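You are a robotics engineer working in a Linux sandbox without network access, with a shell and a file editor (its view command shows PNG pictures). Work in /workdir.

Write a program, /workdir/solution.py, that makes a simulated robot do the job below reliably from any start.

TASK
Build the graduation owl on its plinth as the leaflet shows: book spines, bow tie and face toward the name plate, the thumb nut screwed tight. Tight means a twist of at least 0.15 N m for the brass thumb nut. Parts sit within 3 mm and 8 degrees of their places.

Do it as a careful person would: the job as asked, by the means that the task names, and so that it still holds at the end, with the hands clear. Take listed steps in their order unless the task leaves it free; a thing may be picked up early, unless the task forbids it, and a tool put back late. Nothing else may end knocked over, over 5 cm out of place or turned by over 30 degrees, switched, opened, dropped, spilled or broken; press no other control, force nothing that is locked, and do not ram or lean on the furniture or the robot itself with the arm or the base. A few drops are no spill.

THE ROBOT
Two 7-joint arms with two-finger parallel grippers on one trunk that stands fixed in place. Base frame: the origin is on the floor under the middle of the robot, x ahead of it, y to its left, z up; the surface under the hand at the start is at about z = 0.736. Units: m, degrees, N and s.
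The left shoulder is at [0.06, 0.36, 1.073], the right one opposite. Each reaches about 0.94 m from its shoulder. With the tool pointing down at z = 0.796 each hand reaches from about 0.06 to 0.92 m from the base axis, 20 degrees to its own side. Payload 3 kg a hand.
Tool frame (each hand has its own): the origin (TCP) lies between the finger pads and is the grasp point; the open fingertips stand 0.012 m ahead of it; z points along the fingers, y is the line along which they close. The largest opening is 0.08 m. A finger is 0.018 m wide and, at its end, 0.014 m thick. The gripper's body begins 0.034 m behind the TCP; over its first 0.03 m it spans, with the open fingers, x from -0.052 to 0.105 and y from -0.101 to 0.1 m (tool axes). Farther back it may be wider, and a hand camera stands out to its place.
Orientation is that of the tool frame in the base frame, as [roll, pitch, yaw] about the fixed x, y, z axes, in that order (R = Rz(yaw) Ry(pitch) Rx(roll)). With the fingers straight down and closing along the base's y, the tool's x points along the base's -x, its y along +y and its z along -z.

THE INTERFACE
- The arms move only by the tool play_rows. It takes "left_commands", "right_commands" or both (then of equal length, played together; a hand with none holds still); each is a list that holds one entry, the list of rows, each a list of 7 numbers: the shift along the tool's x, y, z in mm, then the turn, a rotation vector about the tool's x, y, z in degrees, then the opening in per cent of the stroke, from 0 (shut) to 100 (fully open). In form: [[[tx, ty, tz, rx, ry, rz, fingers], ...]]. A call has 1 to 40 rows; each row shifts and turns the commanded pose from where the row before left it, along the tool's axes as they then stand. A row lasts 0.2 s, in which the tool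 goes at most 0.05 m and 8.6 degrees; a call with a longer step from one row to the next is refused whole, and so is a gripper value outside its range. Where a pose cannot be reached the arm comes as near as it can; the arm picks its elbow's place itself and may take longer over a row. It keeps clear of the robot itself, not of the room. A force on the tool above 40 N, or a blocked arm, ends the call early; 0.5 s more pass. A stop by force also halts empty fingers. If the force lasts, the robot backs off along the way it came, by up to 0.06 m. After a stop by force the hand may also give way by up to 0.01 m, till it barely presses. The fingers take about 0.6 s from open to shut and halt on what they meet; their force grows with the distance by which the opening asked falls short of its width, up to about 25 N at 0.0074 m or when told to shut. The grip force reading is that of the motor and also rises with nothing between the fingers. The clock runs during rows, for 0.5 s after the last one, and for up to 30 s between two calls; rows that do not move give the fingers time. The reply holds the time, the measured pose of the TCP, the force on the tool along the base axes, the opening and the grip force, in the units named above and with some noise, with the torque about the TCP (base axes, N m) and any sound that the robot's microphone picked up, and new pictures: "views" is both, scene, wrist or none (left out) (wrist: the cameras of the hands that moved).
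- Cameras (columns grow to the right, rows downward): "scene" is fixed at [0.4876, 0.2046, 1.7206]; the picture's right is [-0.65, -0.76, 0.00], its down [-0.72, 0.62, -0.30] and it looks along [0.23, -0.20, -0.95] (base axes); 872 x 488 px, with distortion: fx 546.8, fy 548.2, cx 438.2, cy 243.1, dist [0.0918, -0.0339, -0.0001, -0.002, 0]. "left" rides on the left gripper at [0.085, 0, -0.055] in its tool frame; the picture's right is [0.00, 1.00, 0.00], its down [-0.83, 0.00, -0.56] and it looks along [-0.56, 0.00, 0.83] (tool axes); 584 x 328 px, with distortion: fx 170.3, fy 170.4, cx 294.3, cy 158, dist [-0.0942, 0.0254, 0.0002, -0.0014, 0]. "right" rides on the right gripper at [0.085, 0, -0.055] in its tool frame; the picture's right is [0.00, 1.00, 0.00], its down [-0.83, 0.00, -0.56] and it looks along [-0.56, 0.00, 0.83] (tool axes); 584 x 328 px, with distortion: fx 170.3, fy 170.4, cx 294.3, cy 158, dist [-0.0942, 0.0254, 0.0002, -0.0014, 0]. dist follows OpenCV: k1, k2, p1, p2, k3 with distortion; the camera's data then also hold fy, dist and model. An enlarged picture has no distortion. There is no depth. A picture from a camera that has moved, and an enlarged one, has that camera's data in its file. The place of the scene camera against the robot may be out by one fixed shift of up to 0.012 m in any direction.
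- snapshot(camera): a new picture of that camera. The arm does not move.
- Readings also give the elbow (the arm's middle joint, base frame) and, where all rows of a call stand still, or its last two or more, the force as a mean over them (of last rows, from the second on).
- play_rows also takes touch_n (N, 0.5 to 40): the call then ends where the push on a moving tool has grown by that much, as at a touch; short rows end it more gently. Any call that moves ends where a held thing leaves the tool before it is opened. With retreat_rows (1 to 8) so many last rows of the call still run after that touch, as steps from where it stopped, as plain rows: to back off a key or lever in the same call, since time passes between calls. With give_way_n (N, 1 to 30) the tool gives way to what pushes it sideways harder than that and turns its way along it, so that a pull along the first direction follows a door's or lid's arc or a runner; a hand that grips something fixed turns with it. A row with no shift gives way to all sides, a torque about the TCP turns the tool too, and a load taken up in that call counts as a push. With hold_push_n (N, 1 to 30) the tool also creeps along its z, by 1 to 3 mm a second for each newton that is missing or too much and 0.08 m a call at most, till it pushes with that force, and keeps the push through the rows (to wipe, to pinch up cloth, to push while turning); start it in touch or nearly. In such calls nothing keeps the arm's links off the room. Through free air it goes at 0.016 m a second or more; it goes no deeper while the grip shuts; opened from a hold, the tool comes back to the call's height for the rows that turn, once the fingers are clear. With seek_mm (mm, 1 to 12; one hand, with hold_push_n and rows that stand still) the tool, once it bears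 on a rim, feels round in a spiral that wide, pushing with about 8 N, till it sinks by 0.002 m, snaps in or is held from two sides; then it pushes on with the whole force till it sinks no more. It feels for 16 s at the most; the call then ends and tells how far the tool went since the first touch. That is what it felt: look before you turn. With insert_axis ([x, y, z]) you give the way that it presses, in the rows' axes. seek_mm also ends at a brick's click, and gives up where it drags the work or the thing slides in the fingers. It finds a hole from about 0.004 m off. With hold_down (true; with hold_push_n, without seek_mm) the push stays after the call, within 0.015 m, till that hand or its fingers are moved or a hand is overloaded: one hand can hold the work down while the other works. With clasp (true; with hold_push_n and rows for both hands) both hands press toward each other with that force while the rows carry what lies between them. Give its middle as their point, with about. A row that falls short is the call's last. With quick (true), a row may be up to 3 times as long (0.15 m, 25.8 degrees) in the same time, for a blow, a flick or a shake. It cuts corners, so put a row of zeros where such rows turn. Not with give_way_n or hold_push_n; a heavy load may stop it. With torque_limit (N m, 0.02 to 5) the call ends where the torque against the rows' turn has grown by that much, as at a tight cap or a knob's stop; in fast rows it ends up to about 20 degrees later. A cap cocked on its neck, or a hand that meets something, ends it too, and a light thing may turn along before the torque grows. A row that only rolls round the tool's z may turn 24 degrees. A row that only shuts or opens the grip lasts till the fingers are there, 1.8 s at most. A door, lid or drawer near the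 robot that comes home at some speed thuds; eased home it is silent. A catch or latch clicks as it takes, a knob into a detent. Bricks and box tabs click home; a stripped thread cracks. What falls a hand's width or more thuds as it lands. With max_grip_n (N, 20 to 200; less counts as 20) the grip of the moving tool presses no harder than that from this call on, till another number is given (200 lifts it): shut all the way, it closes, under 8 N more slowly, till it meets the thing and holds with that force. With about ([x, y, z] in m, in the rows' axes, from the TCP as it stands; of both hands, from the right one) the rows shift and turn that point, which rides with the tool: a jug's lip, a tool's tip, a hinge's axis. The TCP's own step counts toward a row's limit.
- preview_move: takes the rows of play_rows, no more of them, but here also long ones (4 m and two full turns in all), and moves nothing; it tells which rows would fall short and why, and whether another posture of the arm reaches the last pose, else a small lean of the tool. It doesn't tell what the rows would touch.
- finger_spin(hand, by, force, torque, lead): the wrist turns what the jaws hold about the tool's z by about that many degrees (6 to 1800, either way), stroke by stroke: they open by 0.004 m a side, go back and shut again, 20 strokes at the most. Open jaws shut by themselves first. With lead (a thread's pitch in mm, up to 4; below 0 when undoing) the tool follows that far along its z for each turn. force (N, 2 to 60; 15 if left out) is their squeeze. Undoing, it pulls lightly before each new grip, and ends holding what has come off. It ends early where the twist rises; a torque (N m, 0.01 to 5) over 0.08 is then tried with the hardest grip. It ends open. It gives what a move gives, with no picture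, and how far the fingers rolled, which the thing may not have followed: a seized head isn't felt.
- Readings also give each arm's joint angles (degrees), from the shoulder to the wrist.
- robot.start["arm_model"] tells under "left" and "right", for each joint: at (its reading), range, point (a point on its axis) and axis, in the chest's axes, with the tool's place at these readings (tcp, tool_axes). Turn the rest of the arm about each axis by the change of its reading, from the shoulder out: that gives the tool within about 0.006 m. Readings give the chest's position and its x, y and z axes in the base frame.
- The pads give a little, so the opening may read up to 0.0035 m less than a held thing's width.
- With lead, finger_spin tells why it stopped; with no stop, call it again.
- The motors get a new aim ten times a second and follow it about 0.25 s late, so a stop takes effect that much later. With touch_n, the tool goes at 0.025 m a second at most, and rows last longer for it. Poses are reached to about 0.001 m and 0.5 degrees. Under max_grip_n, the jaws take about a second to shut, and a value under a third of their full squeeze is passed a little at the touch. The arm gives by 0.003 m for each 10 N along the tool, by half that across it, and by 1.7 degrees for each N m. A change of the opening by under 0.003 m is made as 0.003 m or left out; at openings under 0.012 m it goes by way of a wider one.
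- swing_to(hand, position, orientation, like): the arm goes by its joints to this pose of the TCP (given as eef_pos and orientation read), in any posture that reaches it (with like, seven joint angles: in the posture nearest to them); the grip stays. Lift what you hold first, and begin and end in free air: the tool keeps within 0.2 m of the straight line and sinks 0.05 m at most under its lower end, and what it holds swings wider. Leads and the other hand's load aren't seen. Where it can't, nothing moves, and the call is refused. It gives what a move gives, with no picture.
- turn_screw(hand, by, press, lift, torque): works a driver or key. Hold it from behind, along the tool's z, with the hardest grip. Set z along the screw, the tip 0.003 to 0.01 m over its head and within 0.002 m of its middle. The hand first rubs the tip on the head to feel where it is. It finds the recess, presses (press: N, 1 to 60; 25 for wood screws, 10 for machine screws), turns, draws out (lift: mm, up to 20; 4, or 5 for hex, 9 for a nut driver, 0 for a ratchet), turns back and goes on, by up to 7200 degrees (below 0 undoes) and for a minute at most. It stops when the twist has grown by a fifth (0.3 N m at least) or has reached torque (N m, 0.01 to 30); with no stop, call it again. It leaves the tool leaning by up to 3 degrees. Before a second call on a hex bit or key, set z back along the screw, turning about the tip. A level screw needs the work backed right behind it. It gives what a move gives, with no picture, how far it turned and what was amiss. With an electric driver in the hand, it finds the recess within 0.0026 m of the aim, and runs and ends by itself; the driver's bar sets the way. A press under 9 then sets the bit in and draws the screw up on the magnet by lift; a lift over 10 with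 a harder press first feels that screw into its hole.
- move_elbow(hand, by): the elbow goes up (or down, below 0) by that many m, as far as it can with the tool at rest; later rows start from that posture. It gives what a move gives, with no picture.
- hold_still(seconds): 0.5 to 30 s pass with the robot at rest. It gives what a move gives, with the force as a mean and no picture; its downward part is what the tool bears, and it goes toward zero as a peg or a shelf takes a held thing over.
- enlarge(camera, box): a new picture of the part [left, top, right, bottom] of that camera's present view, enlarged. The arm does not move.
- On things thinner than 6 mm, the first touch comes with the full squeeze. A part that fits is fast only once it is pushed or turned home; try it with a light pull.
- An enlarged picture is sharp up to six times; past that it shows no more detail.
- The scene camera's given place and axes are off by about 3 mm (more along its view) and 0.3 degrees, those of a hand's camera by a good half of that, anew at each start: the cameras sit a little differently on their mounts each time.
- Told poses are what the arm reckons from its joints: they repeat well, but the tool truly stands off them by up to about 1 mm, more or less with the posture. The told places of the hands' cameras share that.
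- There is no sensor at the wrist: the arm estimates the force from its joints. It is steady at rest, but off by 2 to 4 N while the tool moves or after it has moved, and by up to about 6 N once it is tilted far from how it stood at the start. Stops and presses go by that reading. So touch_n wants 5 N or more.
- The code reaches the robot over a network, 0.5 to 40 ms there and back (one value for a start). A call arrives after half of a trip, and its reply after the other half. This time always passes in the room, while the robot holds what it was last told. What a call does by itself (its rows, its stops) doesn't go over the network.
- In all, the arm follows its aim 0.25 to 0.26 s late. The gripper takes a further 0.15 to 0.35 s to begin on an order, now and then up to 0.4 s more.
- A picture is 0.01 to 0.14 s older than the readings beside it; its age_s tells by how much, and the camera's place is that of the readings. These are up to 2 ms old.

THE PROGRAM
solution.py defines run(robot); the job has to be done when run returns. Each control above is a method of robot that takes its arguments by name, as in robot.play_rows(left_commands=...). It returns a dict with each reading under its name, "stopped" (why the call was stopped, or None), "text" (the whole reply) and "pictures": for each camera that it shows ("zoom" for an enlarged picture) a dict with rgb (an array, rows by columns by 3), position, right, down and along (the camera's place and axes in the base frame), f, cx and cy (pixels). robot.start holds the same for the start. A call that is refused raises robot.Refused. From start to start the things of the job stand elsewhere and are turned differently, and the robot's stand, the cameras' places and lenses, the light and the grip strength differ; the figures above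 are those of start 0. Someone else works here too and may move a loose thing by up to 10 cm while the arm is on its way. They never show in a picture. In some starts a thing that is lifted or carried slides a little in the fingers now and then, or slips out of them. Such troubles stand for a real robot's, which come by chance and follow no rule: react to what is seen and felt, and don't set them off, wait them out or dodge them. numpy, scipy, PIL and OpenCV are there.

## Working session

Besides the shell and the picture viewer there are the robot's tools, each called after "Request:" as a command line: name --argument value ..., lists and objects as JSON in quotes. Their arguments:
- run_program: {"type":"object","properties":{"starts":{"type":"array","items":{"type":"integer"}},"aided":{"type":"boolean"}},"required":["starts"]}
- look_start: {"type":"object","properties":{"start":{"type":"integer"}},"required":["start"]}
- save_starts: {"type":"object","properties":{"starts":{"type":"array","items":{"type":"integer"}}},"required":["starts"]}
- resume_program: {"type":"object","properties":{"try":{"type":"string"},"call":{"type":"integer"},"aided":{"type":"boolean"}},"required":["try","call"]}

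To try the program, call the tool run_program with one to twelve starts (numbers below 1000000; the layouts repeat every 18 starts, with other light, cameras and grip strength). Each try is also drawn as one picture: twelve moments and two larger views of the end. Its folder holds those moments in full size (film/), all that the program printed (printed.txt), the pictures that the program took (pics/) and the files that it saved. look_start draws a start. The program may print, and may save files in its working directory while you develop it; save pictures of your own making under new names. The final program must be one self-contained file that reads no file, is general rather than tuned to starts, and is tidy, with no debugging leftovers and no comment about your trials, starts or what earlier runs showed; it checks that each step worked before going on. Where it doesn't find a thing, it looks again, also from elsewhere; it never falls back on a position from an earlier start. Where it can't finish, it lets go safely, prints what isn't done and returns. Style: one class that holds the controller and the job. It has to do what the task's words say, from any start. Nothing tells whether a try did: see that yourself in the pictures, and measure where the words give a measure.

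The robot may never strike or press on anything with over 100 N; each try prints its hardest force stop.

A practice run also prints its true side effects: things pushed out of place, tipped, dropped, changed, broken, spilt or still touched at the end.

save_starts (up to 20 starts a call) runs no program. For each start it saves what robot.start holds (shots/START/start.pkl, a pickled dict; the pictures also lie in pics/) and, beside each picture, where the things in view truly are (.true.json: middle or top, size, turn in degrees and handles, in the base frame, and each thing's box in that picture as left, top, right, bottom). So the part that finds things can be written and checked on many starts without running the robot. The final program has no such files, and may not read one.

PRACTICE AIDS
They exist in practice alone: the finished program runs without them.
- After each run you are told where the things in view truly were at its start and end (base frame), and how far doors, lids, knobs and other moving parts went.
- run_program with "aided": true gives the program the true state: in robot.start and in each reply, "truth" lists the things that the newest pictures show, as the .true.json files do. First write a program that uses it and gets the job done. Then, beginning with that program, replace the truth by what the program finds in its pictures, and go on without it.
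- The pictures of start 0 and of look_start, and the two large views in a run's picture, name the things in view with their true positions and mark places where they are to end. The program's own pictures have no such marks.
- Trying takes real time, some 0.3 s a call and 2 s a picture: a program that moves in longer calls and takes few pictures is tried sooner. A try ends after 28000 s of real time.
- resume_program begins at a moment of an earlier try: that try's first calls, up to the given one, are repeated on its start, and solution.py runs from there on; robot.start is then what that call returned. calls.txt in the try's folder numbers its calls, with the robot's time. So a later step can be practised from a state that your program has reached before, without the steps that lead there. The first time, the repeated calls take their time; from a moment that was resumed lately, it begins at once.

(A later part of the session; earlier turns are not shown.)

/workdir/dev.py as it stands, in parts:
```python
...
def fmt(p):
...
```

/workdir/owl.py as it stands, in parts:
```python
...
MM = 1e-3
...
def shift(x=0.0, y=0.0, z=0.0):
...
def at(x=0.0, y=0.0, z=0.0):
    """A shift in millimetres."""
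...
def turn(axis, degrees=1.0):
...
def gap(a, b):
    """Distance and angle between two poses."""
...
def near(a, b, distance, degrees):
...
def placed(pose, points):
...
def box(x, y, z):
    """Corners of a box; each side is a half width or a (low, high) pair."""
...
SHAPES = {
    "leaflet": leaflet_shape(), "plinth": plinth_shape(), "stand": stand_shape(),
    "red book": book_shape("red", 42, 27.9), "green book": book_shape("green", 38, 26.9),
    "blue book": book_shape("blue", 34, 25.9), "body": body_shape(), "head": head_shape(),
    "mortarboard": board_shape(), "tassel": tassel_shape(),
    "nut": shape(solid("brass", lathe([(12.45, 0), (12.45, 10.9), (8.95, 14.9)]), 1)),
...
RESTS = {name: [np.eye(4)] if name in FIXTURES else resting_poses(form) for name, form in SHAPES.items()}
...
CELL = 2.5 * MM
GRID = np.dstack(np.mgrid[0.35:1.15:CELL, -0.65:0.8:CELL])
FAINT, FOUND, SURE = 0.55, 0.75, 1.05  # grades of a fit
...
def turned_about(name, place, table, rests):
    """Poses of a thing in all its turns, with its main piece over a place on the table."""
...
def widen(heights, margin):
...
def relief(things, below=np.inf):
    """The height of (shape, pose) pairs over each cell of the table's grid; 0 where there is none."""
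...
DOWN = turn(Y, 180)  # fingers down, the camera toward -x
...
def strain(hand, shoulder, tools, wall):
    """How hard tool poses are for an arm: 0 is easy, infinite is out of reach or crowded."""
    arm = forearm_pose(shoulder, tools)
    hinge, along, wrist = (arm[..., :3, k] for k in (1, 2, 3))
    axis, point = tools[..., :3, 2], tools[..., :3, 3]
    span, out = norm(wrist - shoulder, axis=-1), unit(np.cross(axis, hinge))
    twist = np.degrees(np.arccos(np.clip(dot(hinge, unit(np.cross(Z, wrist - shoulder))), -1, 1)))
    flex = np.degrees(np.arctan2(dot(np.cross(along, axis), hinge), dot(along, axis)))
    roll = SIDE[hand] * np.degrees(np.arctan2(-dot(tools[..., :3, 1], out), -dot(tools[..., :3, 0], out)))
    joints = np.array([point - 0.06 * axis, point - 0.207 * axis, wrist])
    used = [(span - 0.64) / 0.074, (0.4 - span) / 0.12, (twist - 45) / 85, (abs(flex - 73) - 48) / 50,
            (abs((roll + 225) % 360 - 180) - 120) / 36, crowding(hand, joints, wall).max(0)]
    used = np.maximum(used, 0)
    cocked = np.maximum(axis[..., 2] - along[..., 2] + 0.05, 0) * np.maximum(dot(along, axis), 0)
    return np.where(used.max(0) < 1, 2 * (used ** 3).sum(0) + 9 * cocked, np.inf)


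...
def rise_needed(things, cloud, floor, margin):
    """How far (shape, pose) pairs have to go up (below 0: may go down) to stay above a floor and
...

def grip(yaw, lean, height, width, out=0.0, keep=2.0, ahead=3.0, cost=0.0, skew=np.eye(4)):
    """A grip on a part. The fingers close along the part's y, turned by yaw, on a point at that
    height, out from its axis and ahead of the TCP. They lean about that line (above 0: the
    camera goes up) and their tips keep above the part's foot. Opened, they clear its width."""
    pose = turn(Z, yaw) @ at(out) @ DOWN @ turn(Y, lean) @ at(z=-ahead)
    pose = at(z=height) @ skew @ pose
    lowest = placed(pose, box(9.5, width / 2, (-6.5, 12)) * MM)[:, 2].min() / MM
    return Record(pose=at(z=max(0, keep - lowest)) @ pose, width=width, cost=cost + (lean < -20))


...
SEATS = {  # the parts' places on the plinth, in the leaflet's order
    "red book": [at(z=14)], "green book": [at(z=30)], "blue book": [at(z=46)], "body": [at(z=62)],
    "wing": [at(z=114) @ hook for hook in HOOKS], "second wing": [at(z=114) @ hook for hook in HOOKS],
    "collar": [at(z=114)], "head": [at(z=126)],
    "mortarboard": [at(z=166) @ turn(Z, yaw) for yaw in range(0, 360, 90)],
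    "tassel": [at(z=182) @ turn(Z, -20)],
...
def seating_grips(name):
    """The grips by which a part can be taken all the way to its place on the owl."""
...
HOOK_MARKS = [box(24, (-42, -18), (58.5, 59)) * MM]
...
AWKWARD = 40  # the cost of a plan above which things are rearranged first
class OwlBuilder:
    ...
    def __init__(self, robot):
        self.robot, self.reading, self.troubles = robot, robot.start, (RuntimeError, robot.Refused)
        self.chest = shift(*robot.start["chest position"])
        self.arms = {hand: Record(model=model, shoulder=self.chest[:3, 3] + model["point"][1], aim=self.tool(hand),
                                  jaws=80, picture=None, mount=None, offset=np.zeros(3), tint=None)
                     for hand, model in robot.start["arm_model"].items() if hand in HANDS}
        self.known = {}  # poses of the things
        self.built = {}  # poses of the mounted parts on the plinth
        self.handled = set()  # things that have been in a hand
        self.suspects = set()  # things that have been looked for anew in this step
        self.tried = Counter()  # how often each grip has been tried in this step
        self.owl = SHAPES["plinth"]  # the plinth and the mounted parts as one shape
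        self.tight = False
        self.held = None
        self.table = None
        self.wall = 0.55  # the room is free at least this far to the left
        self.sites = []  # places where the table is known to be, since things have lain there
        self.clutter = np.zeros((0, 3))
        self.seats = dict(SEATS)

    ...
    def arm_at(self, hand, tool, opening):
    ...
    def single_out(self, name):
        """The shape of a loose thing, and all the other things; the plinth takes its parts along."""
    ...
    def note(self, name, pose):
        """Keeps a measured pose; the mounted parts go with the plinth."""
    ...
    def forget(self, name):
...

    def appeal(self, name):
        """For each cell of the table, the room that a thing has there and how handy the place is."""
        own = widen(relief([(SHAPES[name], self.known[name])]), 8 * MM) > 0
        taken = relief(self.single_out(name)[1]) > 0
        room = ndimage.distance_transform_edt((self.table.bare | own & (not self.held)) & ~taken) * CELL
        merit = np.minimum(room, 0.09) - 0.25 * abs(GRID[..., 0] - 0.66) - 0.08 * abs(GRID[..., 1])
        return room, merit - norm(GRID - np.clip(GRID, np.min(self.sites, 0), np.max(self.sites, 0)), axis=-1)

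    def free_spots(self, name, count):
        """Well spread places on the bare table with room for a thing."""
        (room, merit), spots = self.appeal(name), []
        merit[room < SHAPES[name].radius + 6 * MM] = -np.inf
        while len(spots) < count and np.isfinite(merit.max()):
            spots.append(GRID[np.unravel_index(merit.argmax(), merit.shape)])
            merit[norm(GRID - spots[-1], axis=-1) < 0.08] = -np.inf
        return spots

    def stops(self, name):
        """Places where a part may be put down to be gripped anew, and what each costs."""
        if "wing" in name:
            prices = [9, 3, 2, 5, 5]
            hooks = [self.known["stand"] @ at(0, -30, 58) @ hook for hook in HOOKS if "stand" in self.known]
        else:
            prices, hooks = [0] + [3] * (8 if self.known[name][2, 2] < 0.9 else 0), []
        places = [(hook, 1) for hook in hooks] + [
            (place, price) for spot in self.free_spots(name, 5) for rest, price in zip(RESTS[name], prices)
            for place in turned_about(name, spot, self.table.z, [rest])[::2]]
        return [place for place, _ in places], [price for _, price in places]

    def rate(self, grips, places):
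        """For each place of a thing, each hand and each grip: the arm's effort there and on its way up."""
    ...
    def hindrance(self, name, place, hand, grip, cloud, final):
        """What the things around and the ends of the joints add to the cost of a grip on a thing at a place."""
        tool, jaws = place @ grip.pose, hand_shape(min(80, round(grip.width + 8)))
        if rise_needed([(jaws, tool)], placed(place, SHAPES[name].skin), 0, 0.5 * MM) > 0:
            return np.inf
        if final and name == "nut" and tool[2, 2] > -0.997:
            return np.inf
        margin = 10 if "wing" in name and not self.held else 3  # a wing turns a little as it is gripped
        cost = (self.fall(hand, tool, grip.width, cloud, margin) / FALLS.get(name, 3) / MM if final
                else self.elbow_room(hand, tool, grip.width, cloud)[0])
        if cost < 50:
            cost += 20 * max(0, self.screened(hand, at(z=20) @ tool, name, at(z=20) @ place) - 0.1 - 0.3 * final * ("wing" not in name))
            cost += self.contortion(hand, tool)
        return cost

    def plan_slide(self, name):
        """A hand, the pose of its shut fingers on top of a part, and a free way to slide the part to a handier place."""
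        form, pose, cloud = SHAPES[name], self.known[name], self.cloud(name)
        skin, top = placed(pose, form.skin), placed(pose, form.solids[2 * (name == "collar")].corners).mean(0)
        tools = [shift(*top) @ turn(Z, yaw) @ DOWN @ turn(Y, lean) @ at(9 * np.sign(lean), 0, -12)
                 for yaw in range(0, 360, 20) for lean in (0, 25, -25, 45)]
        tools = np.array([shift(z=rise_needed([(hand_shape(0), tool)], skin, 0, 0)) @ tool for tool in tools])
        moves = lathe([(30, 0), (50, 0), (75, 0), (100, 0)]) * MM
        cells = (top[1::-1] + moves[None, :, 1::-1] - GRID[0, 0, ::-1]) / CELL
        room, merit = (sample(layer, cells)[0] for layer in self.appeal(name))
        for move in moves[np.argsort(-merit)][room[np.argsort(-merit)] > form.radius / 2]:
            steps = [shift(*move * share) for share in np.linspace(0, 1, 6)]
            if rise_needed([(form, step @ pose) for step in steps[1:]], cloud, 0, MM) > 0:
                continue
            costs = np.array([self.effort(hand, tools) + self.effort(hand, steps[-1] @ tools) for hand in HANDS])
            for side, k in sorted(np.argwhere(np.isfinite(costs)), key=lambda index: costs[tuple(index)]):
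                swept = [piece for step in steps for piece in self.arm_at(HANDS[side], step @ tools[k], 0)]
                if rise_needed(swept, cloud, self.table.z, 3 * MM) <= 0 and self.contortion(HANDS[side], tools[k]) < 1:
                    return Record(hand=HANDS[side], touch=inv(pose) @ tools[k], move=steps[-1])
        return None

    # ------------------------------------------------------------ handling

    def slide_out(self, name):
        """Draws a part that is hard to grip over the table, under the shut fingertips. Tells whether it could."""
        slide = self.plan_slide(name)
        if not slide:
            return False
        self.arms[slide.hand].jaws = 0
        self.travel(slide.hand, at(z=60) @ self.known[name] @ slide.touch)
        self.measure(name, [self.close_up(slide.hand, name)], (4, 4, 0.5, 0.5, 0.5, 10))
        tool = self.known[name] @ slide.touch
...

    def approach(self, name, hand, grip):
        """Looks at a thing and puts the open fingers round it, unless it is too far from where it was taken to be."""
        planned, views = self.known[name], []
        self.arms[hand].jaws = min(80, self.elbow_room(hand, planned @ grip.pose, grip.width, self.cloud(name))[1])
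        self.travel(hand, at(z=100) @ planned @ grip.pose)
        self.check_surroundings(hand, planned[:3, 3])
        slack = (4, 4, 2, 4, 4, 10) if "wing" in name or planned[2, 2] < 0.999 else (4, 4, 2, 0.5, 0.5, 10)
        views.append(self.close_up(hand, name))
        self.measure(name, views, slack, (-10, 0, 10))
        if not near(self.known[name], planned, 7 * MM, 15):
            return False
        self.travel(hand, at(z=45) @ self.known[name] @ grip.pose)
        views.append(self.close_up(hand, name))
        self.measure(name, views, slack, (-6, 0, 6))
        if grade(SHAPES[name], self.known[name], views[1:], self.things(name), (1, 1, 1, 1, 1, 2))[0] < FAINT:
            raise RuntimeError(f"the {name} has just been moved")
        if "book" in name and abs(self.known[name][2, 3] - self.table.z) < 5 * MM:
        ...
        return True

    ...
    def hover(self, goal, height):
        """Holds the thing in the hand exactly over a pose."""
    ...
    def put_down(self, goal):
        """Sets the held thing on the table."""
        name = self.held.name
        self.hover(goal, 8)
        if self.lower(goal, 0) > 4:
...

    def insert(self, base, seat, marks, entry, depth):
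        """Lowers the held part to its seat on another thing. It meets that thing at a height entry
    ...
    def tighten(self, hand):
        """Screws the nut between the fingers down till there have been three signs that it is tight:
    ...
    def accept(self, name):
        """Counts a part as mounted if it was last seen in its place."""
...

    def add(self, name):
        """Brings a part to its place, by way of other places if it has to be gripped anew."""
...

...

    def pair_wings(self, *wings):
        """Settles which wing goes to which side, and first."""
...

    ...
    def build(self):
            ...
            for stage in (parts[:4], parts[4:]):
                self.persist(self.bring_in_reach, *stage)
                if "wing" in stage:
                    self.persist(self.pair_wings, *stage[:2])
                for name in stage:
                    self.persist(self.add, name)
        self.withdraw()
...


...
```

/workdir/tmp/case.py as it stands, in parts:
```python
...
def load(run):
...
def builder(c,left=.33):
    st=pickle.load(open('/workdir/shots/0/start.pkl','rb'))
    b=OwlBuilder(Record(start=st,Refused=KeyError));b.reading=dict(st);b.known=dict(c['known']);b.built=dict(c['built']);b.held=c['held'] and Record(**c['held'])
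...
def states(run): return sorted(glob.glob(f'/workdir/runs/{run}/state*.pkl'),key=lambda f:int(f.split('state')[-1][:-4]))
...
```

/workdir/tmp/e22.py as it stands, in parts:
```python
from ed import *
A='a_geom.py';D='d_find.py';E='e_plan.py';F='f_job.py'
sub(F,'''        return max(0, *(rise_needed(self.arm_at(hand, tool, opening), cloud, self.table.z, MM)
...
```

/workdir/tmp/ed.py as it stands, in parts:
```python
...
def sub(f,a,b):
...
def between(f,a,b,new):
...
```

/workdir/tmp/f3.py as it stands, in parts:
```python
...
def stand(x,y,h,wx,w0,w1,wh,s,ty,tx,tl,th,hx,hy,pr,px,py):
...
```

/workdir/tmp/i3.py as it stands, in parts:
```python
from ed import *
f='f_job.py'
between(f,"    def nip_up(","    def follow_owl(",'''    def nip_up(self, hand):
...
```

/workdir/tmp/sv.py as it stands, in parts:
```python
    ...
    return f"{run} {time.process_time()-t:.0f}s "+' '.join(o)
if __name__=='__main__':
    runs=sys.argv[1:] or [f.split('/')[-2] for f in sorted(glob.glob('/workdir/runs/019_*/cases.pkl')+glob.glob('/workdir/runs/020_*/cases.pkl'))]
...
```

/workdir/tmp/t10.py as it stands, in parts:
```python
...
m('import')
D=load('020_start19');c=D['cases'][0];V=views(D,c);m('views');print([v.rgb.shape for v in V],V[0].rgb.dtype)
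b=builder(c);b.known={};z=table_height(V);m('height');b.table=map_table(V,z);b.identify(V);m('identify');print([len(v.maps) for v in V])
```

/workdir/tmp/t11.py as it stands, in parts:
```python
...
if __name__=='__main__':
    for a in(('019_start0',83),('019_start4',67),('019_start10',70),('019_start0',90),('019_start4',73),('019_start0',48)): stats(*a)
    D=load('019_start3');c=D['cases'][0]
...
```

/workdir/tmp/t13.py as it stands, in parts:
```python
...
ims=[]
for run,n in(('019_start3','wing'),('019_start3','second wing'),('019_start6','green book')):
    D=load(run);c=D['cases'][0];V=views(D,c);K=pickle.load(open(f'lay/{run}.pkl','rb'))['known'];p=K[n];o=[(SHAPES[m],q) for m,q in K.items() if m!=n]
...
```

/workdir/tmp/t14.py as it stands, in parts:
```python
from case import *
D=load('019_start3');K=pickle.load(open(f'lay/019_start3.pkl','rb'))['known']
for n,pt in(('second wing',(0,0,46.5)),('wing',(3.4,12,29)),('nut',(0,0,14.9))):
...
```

```bash
cd /workdir/tmp && cp -r ../src src_030 && cat > i4.py <<'EOF'
from ed import *
f='f_job.py';e='e_plan.py'
between(e,'def grip(yaw','HOOKS =','''def grip(yaw, lean, height, width, out=0.0, ahead=3.0, cost=0.0, skew=np.eye(4)):
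    """A grip on a part. The fingers close along the part's y, turned by yaw, on a point at that
    height, out from its axis and ahead of the TCP. They lean about that line (above 0: the
    camera goes up). Opened, they clear its width."""
    pose = at(z=height) @ skew @ turn(Z, yaw) @ at(out) @ DOWN @ turn(Y, lean) @ at(z=-ahead)
    return Record(pose=pose, width=width, cost=cost + (lean < -20))


def pinches(height, width, skew):
    """Grips from all sides that are good only for moving a part to a better place."""
    return [grip(yaw, lean, height, width, cost=3, skew=skew) for yaw in (0, 180) for lean in range(0, 360, 20)]


def grips_for(name):
    upper = [-70, -50, -32, -18, 0, 20, 35, 43, 50, 70]
    leans, axial = upper + [-90, 90] + [180 - lean for lean in upper], turn(X, 90)
    if "book" in name:
        length, width = np.ptp(SHAPES[name].corners, axis=0)[:2] / MM
        sides = [(0, width, 31, 0, 0), (90, length, 17, 3, 1)][:1 + (length < 77)]
        return [grip(yaw + half, lean, 8, span, out, ahead, cost) for yaw, span, end, ahead, cost in sides
                for half in (0, 180) for lean in leans for out in (-end, 0, end) if out * lean * (180 - lean) >= 0]
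    if name == "body":
        return pinches(26, 52, axial) + [grip(yaw, lean, 30 if abs(lean) < 90 else 24, 55, 0, 4, abs(lean) / 100)
                                         for yaw in range(0, 360, 20) for lean in leans]
    if name == "head":
        return pinches(20, 40, axial) + [grip(yaw + half, lean, 22, 56, 0, 4, 2 * (abs(yaw) > 20) + abs(lean) / 100)
                                         for half in (90, 270) for yaw in (0, 16, -16, 60, -60) for lean in leans]
    if name == "collar":
        return ([grip(yaw + half, lean, 6, 27.2) for half in (90, 270) for yaw in (0, 14, -14, 28, -28) for lean in leans]
                + [grip(yaw, lean, 6, 42, cost=3, skew=at(y=-7.4)) for yaw in (0, 180) for lean in leans]
                + pinches(6, 12, axial))
    if name == "mortarboard":
        return [grip(yaw, lean, 14, 56, out, cost=abs(lean) / 100) for yaw in range(0, 360, 90) for lean in leans
                for out in (-17, 0, 17) if out * lean * (180 - lean) > 0 or not out]
    if name == "tassel":
        return [grip(yaw + half, lean, 3, 20.8, -0.15 * np.sign(lean) * max(0, 45 - abs(lean)),
                     cost=min(abs(lean) / 15, 5) + abs(yaw) / 100) for half in (0, 180)
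                for yaw in (0, 20, -20, 40, -40) for lean in range(-180, 180, 15)] + pinches(3, 6, axial)
    if name == "nut":
        return pinches(7.5, 15, axial) + [grip(yaw, lean, 5, 25) for yaw in range(0, 360, 15) for lean in leans]
    if name == "plinth":
        return [grip(yaw, lean, 168, 10, ahead=2, cost=abs(lean) / 30) for yaw in range(0, 360, 90)
                for lean in (-40, -20, 0, 20, 40)]
    skews = [(np.eye(4), 0)] + [(turn(axis, 15), 3) for axis in (X, -X, Z, -Z)]
    return ([grip(yaw, lean, 29.4, 36, out * (abs(lean) > 30), 4, cost, skew)
             for yaw, out in ((0, 2), (180, -2)) for lean in range(-114, 121, 12) for skew, cost in skews]
            + pinches(37, 20.4, at(-6.8) @ turn(Z, 90)) + pinches(23.3, 46.3, axial))


def clear_of_table(name, grips):
    """The grips, and raised copies of those whose fingertips would touch the table as the part rests on it."""
    keep, ups = (1.5 if name == "tassel" or "wing" in name else 2.5) * MM, np.array(RESTS[name])[:, 2]
    for grip in grips:
        tips = placed(grip.pose, box(9.5, grip.width / 2, (-6.5, 12)) * MM)
        lifts = np.maximum(0, keep - (tips @ ups[:, :3].T).min(0) - ups[:, 3])
        _, tilted, steep = (ups[:, :3] @ grip.pose[:3, :3]).T
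        offered = (steep < -0.55) & (abs(tilted) < 0.1)
        for lift in {tuple(lift) for lift in (lifts[:, None] * ups[:, :3] + 0.0)[offered]} or [(0, 0, 0)]:
            yield Record(pose=shift(*lift) @ grip.pose, width=grip.width, cost=grip.cost)


GRIPS = {name: list(clear_of_table(name, grips_for(name))) for name in SHAPES if name not in ("leaflet", "stand")}
''')
sub(e,'2 * (used ** 3).sum(0) + 9','(2 * used ** 3 + 6 * used ** 12).sum(0) + 9')
between(f,'    def plan_slide(','    def approach(','''    # ------------------------------------------------------------ handling

''')
between(f,'    def appeal(','    def stops(','''    def free_spots(self, name, count):
        """Well spread, handy places on the bare table with room for a thing."""
        own = widen(relief([(SHAPES[name], self.known[name])]), 8 * MM) > 0
        taken = relief(self.single_out(name)[1]) > 0
        room = ndimage.distance_transform_edt((self.table.bare | own & (not self.held)) & ~taken) * CELL
        merit = np.minimum(room, 0.09) - 0.25 * abs(GRID[..., 0] - 0.66) - 0.08 * abs(GRID[..., 1])
        merit -= norm(GRID - np.clip(GRID, np.min(self.sites, 0), np.max(self.sites, 0)), axis=-1)
        merit[room < norm(np.ptp(SHAPES[name].corners, axis=0)[:2]) / 2 + 12 * MM] = -np.inf
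        spots = []
        while len(spots) < count and np.isfinite(merit.max()):
            spots.append(GRID[np.unravel_index(merit.argmax(), merit.shape)])
            merit[norm(GRID - spots[-1], axis=-1) < 0.08] = -np.inf
        return spots

''')
sub(f,'''        if rise_needed([(jaws, tool)], placed(place, SHAPES[name].skin), 0, 0.5 * MM) > 0:
''','''        if grip.cost >= 0 and rise_needed([(jaws, tool)], placed(place, SHAPES[name].skin), 0, 0.5 * MM) > 0:
''') if 0 else None
between(f,'    def add(self','    def pair_wings(','''    def bring(self, name, goals, limit=np.inf):
        """Gets a thing into a hand that can take it to one of the poses that goals() gives, by way of other
        places if it has to be gripped anew. Gives that pose, or None where the way costs more than a limit."""
        for _ in range(14):
            if name not in self.known:
                raise RuntimeError(f"the {name} is not to be seen")
            move = self.plan(name, goals())
            if self.held and np.isinf(move.cost):
                self.set_aside()
            elif not self.held and move.cost >= limit:
                return None
            elif not self.held:
                self.pick(name, move.hand, move.grip)
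            elif move.last:
                return move.goal
            else:
                self.put_down(move.goal)
        raise RuntimeError(f"the {name} could not be gripped well")

    def places(self, name):
        return [self.known["plinth"] @ seat for seat in self.seats[name]]

    def add(self, name):
        """Mounts a part; where that is awkward, other things are moved first."""
        if self.held and self.held.name != name:
            self.set_aside()
        if name in self.known and not self.held:
            if name == "nut" and near(self.known[name], self.places(name)[0], 12 * MM, 180):
                move = self.plan(name, [self.known[name]])
                if np.isfinite(move.cost) and self.approach(name, move.hand, move.grip):
                    self.tighten(move.hand)
            if self.accept(name):
                return
        limit = AWKWARD
        for _ in range(6):
            goal = self.bring(name, lambda: self.places(name), limit)
            if goal is not None:
                return self.mount(goal)
            if not (self.clear_way(name) or self.bring_in_reach(*set(SEATS) - set(self.built))):
                limit = np.inf
        raise RuntimeError(f"no grip takes the {name} to its place")

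    def shift_to(self, name, goals):
        """Puts a thing at one of some poses on the table, if it can."""
        goal = self.bring(name, lambda: goals) if goals else None
        if goal is not None:
            self.put_down(goal)
        return goal is not None

    def clear_way(self, name):
        """Moves a loose part that keeps the hand from a good grip on another. Tells whether it did."""
        loose = {part: self.known.pop(part) for part in SEATS if part in self.known and part not in (name, *self.built)}
        move = self.plan(name, self.places(name))
        self.known.update(loose)
        for part, pose in loose.items():
            if move.cost < AWKWARD:
                arm = self.arm_at(move.hand, self.known[name] @ move.grip.pose, move.grip.width + 14)
                spots = [place for place in self.stops(part)[0] if gap(place, self.known[name])[0] > 0.12]
                if rise_needed(arm, placed(pose, SHAPES[part].skin), 0, 7 * MM) > 0 and self.shift_to(part, spots):
                    return True
        return False

    def outlook(self, place, names):
        """What it would cost to mount some parts with the plinth at a place."""
        here = self.known["plinth"]
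        self.note("plinth", place)
        cost = sum(min(self.plan(name, self.places(name)).cost, 100) for name in names)
        self.note("plinth", here)
        return cost

    def bring_in_reach(self, *names):
        """Turns or moves the plinth by its post if that makes some parts much easier to mount. Tells whether it did."""
        if "head" in self.built:
            return False
        here, cloud, names = self.known["plinth"], self.cloud("plinth"), set(names) & set(self.known)
        spots = [here[:2, 3] - (back, 0) for back in (0, 0.02, 0.04)] + self.free_spots("plinth", 5)
        places = np.array([here] + [place for spot in spots for place in turned_about("plinth", spot, self.table.z, [np.eye(4)])
                                    if rise_needed([(SHAPES["plinth"], place)], cloud, 0, 8 * MM) <= 0])
        moving = np.array([0] + [10 + 30 * gap(place, here)[0] + gap(place, here)[1] / 60
                                 + 4 * (rise_needed([(SHAPES["plinth"], place)], cloud, 0, 30 * MM) > 0) for place in places[1:]])
        hopes, costs = moving.copy(), np.full(len(places), np.inf)
        for name in names:
            grips = seating_grips(name)
            ends = self.rate(grips, places @ self.seats[name][0]) + [grip.cost for grip in grips] * 2
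            hopes += np.minimum((ends + np.minimum(self.rate(grips, self.known[name]), 8)).min(1), 100)
        costs[0], hopes[0] = self.outlook(here, names), np.inf
        for _ in range(8):
            best = hopes.argmin()
            if hopes[best] + 4 > costs.min():
                break
            costs[best] = moving[best] + self.outlook(places[best], names) + self.plan("plinth", [places[best]]).cost
            hopes += near(places, places[best], 0.05, 40) * min(costs[best] - hopes[best], 20)
            hopes[best] = np.inf
        return bool(costs.argmin()) and self.shift_to("plinth", [places[costs.argmin()]])

''')
between(f,'''        """Sets the held thing on the table."""''','''        self.hover(goal, 8)''','''        """Sets the held thing on the table, or a wing in the stand."""
        name = self.held.name
        if placed(goal, SHAPES[name].corners)[:, 2].min() > self.table.z + 8 * MM:
            return self.insert("stand", inv(self.known["stand"]) @ goal, HOOK_MARKS, 14, 8)
''')
sub(f,'''                self.persist(self.bring_in_reach, *stage)
                if "wing" in stage:
                    self.persist(self.pair_wings, *stage[:2])
''','''                if "wing" in stage:
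                    self.persist(self.pair_wings, *stage[:2])
                self.persist(self.bring_in_reach, *stage)
''')
build()
EOF
python i4.py; cat > sim.py <<'EOF'
"""kinematic rehearsal of the job: python sim.py mode [layouts]"""
from case import *
from dev import fmt
from multiprocessing import Pool
import owl
SRC={0:'019_start0',3:'019_start3',4:'019_start4',6:'019_start6',10:'019_start10',11:'019_start11',9:'020_start27',15:'020_start33',19:'020_start19',25:'020_start25',30:'020_start30'}
SRC.update({k:f'026_start{k}' for k in(1,2,5,7,8,12)});SRC.update({k:f'030_start{k}' for k in(13,14,16,17)})
class Sim(OwlBuilder):
    drop=None;verbose=0
    def survey(s,*w):
        s.known.update(s.lost);s.lost={}
        if 'plinth' in s.known: s.note('plinth',s.known['plinth'])
    def recover(s): pass
    def withdraw(s): pass
    def scatter(s,name,rests,r0,r1):
        p=s.known[name];cloud=s.cloud(name)
        for _ in range(200):
            a=s.rng.uniform(0,6.3);spot=p[:2,3]+s.rng.uniform(r0,r1)*np.array([np.cos(a),np.sin(a)])
            P=turned_about(name,spot,s.table.z,[rests[s.rng.integers(len(rests))]]);q=P[s.rng.integers(len(P))]
            c=tuple(np.int32((spot-GRID[0,0])/CELL))
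            if .55<spot[0]<.9 and s.table.bare[c] and spot[1]<np.max(s.sites,0)[1]+.02 and rise_needed([(SHAPES[name],q)],cloud,0,.006)<=0: s.note(name,q);return
    def pick(s,name,hand,grip):
        s.tried[hand,id(grip)]+=1
        if s.mode=='move' and name not in s.hit and name not in('plinth','tassel') and s.rng.random()<.5:
            s.hit.add(name);s.scatter(name,RESTS[name][:1],.05,.1);s.o.append(f'{name}:moved');raise RuntimeError('x')
        s.table.bare |= widen(relief([(SHAPES[name], s.known[name])], s.table.z + 5 * MM), 5 * MM) > 0
        if s.mode=='drop' and name not in s.hit and name!='plinth' and s.rng.random()<.5:
            s.hit.add(name);s.scatter(name,RESTS[name][1:],.0,.1);s.o.append(f'{name}:drop{s.known[name][2,:3].round(1)}');raise RuntimeError('x')
        p=inv(grip.pose)@shift(*s.rng.normal(0,.0004,3))@turn(s.rng.normal(0,.7,3))
        s.held=Record(name=name,hand=hand,width=grip.width,prior=p,pose=p,quality=SURE);s.note(name,at(z=20)@s.known[name])
        s.o.append(f'{name[:3]}{s.last.cost:.0f}')
    def plan(s,name,goals):
        t=time.time();s.last=super().plan(name,goals)
        if s.verbose: print('plan',name,fmt(s.known[name]),fmt(s.last),f'{time.time()-t:.1f}s')
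        return s.last
    def put_down(s,goal):
        n=s.held.name;s.held=None;s.note(n,goal);s.o[-1]+='h' if goal[2,3]-s.table.z>.01 and goal[2,2]>.99 else '_' if goal[2,2]>.99 else '~'
        if n=='plinth': s.o[-1]+=fmt(goal)
    def set_aside(s):
        n=s.held.name;p=s.known[n];s.held=None;spot=s.free_spots(n,1)[0]
        s.lost[n]=shift(*(spot-p[:2,3]),-.02)@p;s.forget(n);s.o[-1]+='ASIDE'
    def mount(s,goal):
        n=s.held.name;s.held=None;s.known[n]=goal;s.tight=True;assert s.accept(n)
    def persist(s,step,*names):
        s.tried.clear()
        for k in range(5):
            try: s.survey();return step(*names)
            except RuntimeError as e:
                if 'no grip' in str(e) or 'well' in str(e): break
        n=names[0];s.o.append(f'DEAD:{n}{fmt(s.known.get(n))}');s.held=None
        pickle.dump({k:v for k,v in vars(s).items() if k not in('robot','troubles')},open(f'/workdir/tmp/dead/{s.tag}_{n}.pkl','wb'))
        s.known[n]=s.places(n)[0];s.tight=True;s.accept(n)
def make(k,mode='plain',seed=0):
    st=pickle.load(open('/workdir/shots/0/start.pkl','rb'));b=Sim(Record(start=st,Refused=ZeroDivisionError));b.reading=dict(st)
    if isinstance(k,str): vars(b).update(pickle.load(open(f'/workdir/tmp/dead/{k}.pkl','rb')));return b
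    r=SRC[k];vars(b).update(pickle.load(open(f'/workdir/tmp/lay/{r}.pkl' if r<'021' else states(r)[1],'rb')))
    b.mode,b.o,b.lost,b.hit,b.rng,b.tag=mode,[],{},set(),np.random.default_rng(seed*100+k),f'{mode}{seed}_{k}';return b
def one(a):
    cv2.setNumThreads(1);b=make(*a);t=time.time();owl.print=lambda *a:0;b.build()
    return f'{a[0]} {time.time()-t:.0f}s '+' '.join(b.o)
if __name__=='__main__':
    for l in Pool(2).imap(one,[(k,sys.argv[1],int(sys.argv[2])) for k in (list(map(int,sys.argv[3:])) or sorted(SRC))]): print(l,flush=True)
EOF
mkdir -p dead; export OMP_NUM_THREADS=1; python - <<'EOF'
import time;t=time.time()
from data import *
print(time.time()-t,{n:(len(g),len(RESTS[n])) for n,g in GRIPS.items()})
for n in('wing','collar','tassel','mortarboard'): print(n,np.array(RESTS[n])[:,2,:3].round(2).tolist())
EOF
timeout 560 python sim.py plain 0
```

```text
0.7863948345184326 {'plinth': (20, 1), 'red book': (124, 6), 'green book': (248, 6), 'blue book': (248, 6), 'body': (432, 13), 'head': (256, 26), 'mortarboard': (168, 2), 'tassel': (308, 8), 'nut': (626, 11), 'collar': (358, 7), 'wing': (284, 12), 'second wing': (284, 12)}
wing [[0.0, 0.0, 1.0], [-1.0, 0.0, 0.0], [0.91, 0.0, 0.42], [0.68, -0.7, 0.22], [0.68, 0.7, 0.22], [-0.0, -0.95, 0.3], [-0.0, 0.95, 0.3], [-0.0, 0.96, -0.28], [-0.0, -0.96, -0.28], [-0.0, 0.0, -1.0], [0.21, 0.52, -0.83], [0.21, -0.52, -0.83]]
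collar [[0.0, 0.0, 1.0], [-0.0, 0.0, -1.0], [1.0, -0.02, 0.0], [-1.0, -0.02, 0.0], [0.29, -0.96, 0.0], [-0.29, -0.96, 0.0], [-0.0, 1.0, 0.0]]
tassel [[0.0, 0.0, 1.0], [-0.1, -0.99, 0.0], [-0.1, 0.99, 0.0], [-0.01, -0.0, -1.0], [-0.12, 0.57, -0.82], [-0.12, -0.57, -0.82], [0.45, 0.06, 0.89], [0.4, -0.4, 0.83]]
mortarboard [[0.0, 0.0, 1.0], [-0.0, 0.0, -1.0]]
0 273s pli0_(615.1,27.7,733.7 y60.0 t0.0) red8_ red1 gre2 blu9_ blu1 bod3_ bod2 pli0_(730.0,127.5,733.7 y75.0 t0.0) win11h win3 sec12h sec2 col3 hea7 mor1 tas3 nut7_ nut0
1 188s red9_ red1 gre8_ gre1 blu13_ blu1 bod4 win1 sec26_ sec8 col3 hea8_ hea0 mor0 tas4 DEAD:nut(840.6,80.9,736.4 y1.2 t0.0)
2 112s red9_ red2_ red5 gre4 blu8 bod2 pli0_(625.0,247.5,741.8 y90.0 t0.0) win12h win6 sec8 col1 hea2 mor2 tas2 nut13_ nut0
```

```bash
cd /workdir; wc -l src/*.py; ls tmp | head -100; cat build.sh; cat solution.py | head -40
```

```text
   320 src/a_geom.py
    80 src/b_view.py
   175 src/c_see.py
   151 src/d_find.py
   237 src/e_plan.py
   906 src/f_job.py
  1869 total
__pycache__
a.jpg
b.jpg
c.jpg
case.py
col.pkl
col.py
data.py
dead
devsol.py
dims.py
e1.py
e2.py
e20.py
e21.py
e22.py
e3.py
e4.py
e5.py
e6.py
e7.py
ed.py
exp_phys.py
f1.py
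f2.py
f3.py
g1.py
g2.py
h1.py
h2.py
h3.py
h4.py
h5.py
i1.py
i2.py
i3.py
i4.py
k.sh
lay
lg.sh
m.jpg
m0.jpg
m1.jpg
m2.jpg
m3.jpg
maps.py
mont.py
o.jpg
off.npy
off.pkl
p1.py
r2.py
rect.py
reg.py
short.sh
sim.py
src_019
src_030
sv.py
t1.py
t10.py
t11.py
t12.py
t13.py
t14.py
t15.py
t2.py
t3.py
t5.py
t6.py
t7.py
t8.py
t9.py
top.txt
tr.py
v1.py
v2.py
cd /workdir && cat src/[a-z]_*.py > owl.py
import sys; sys.path.insert(0,'/workdir')
import dev
from dev import *
def job(d):
    d.persist(d.survey,*SEATS);d.persist(lambda:0)
def run(robot): dev.run(robot,job)
```

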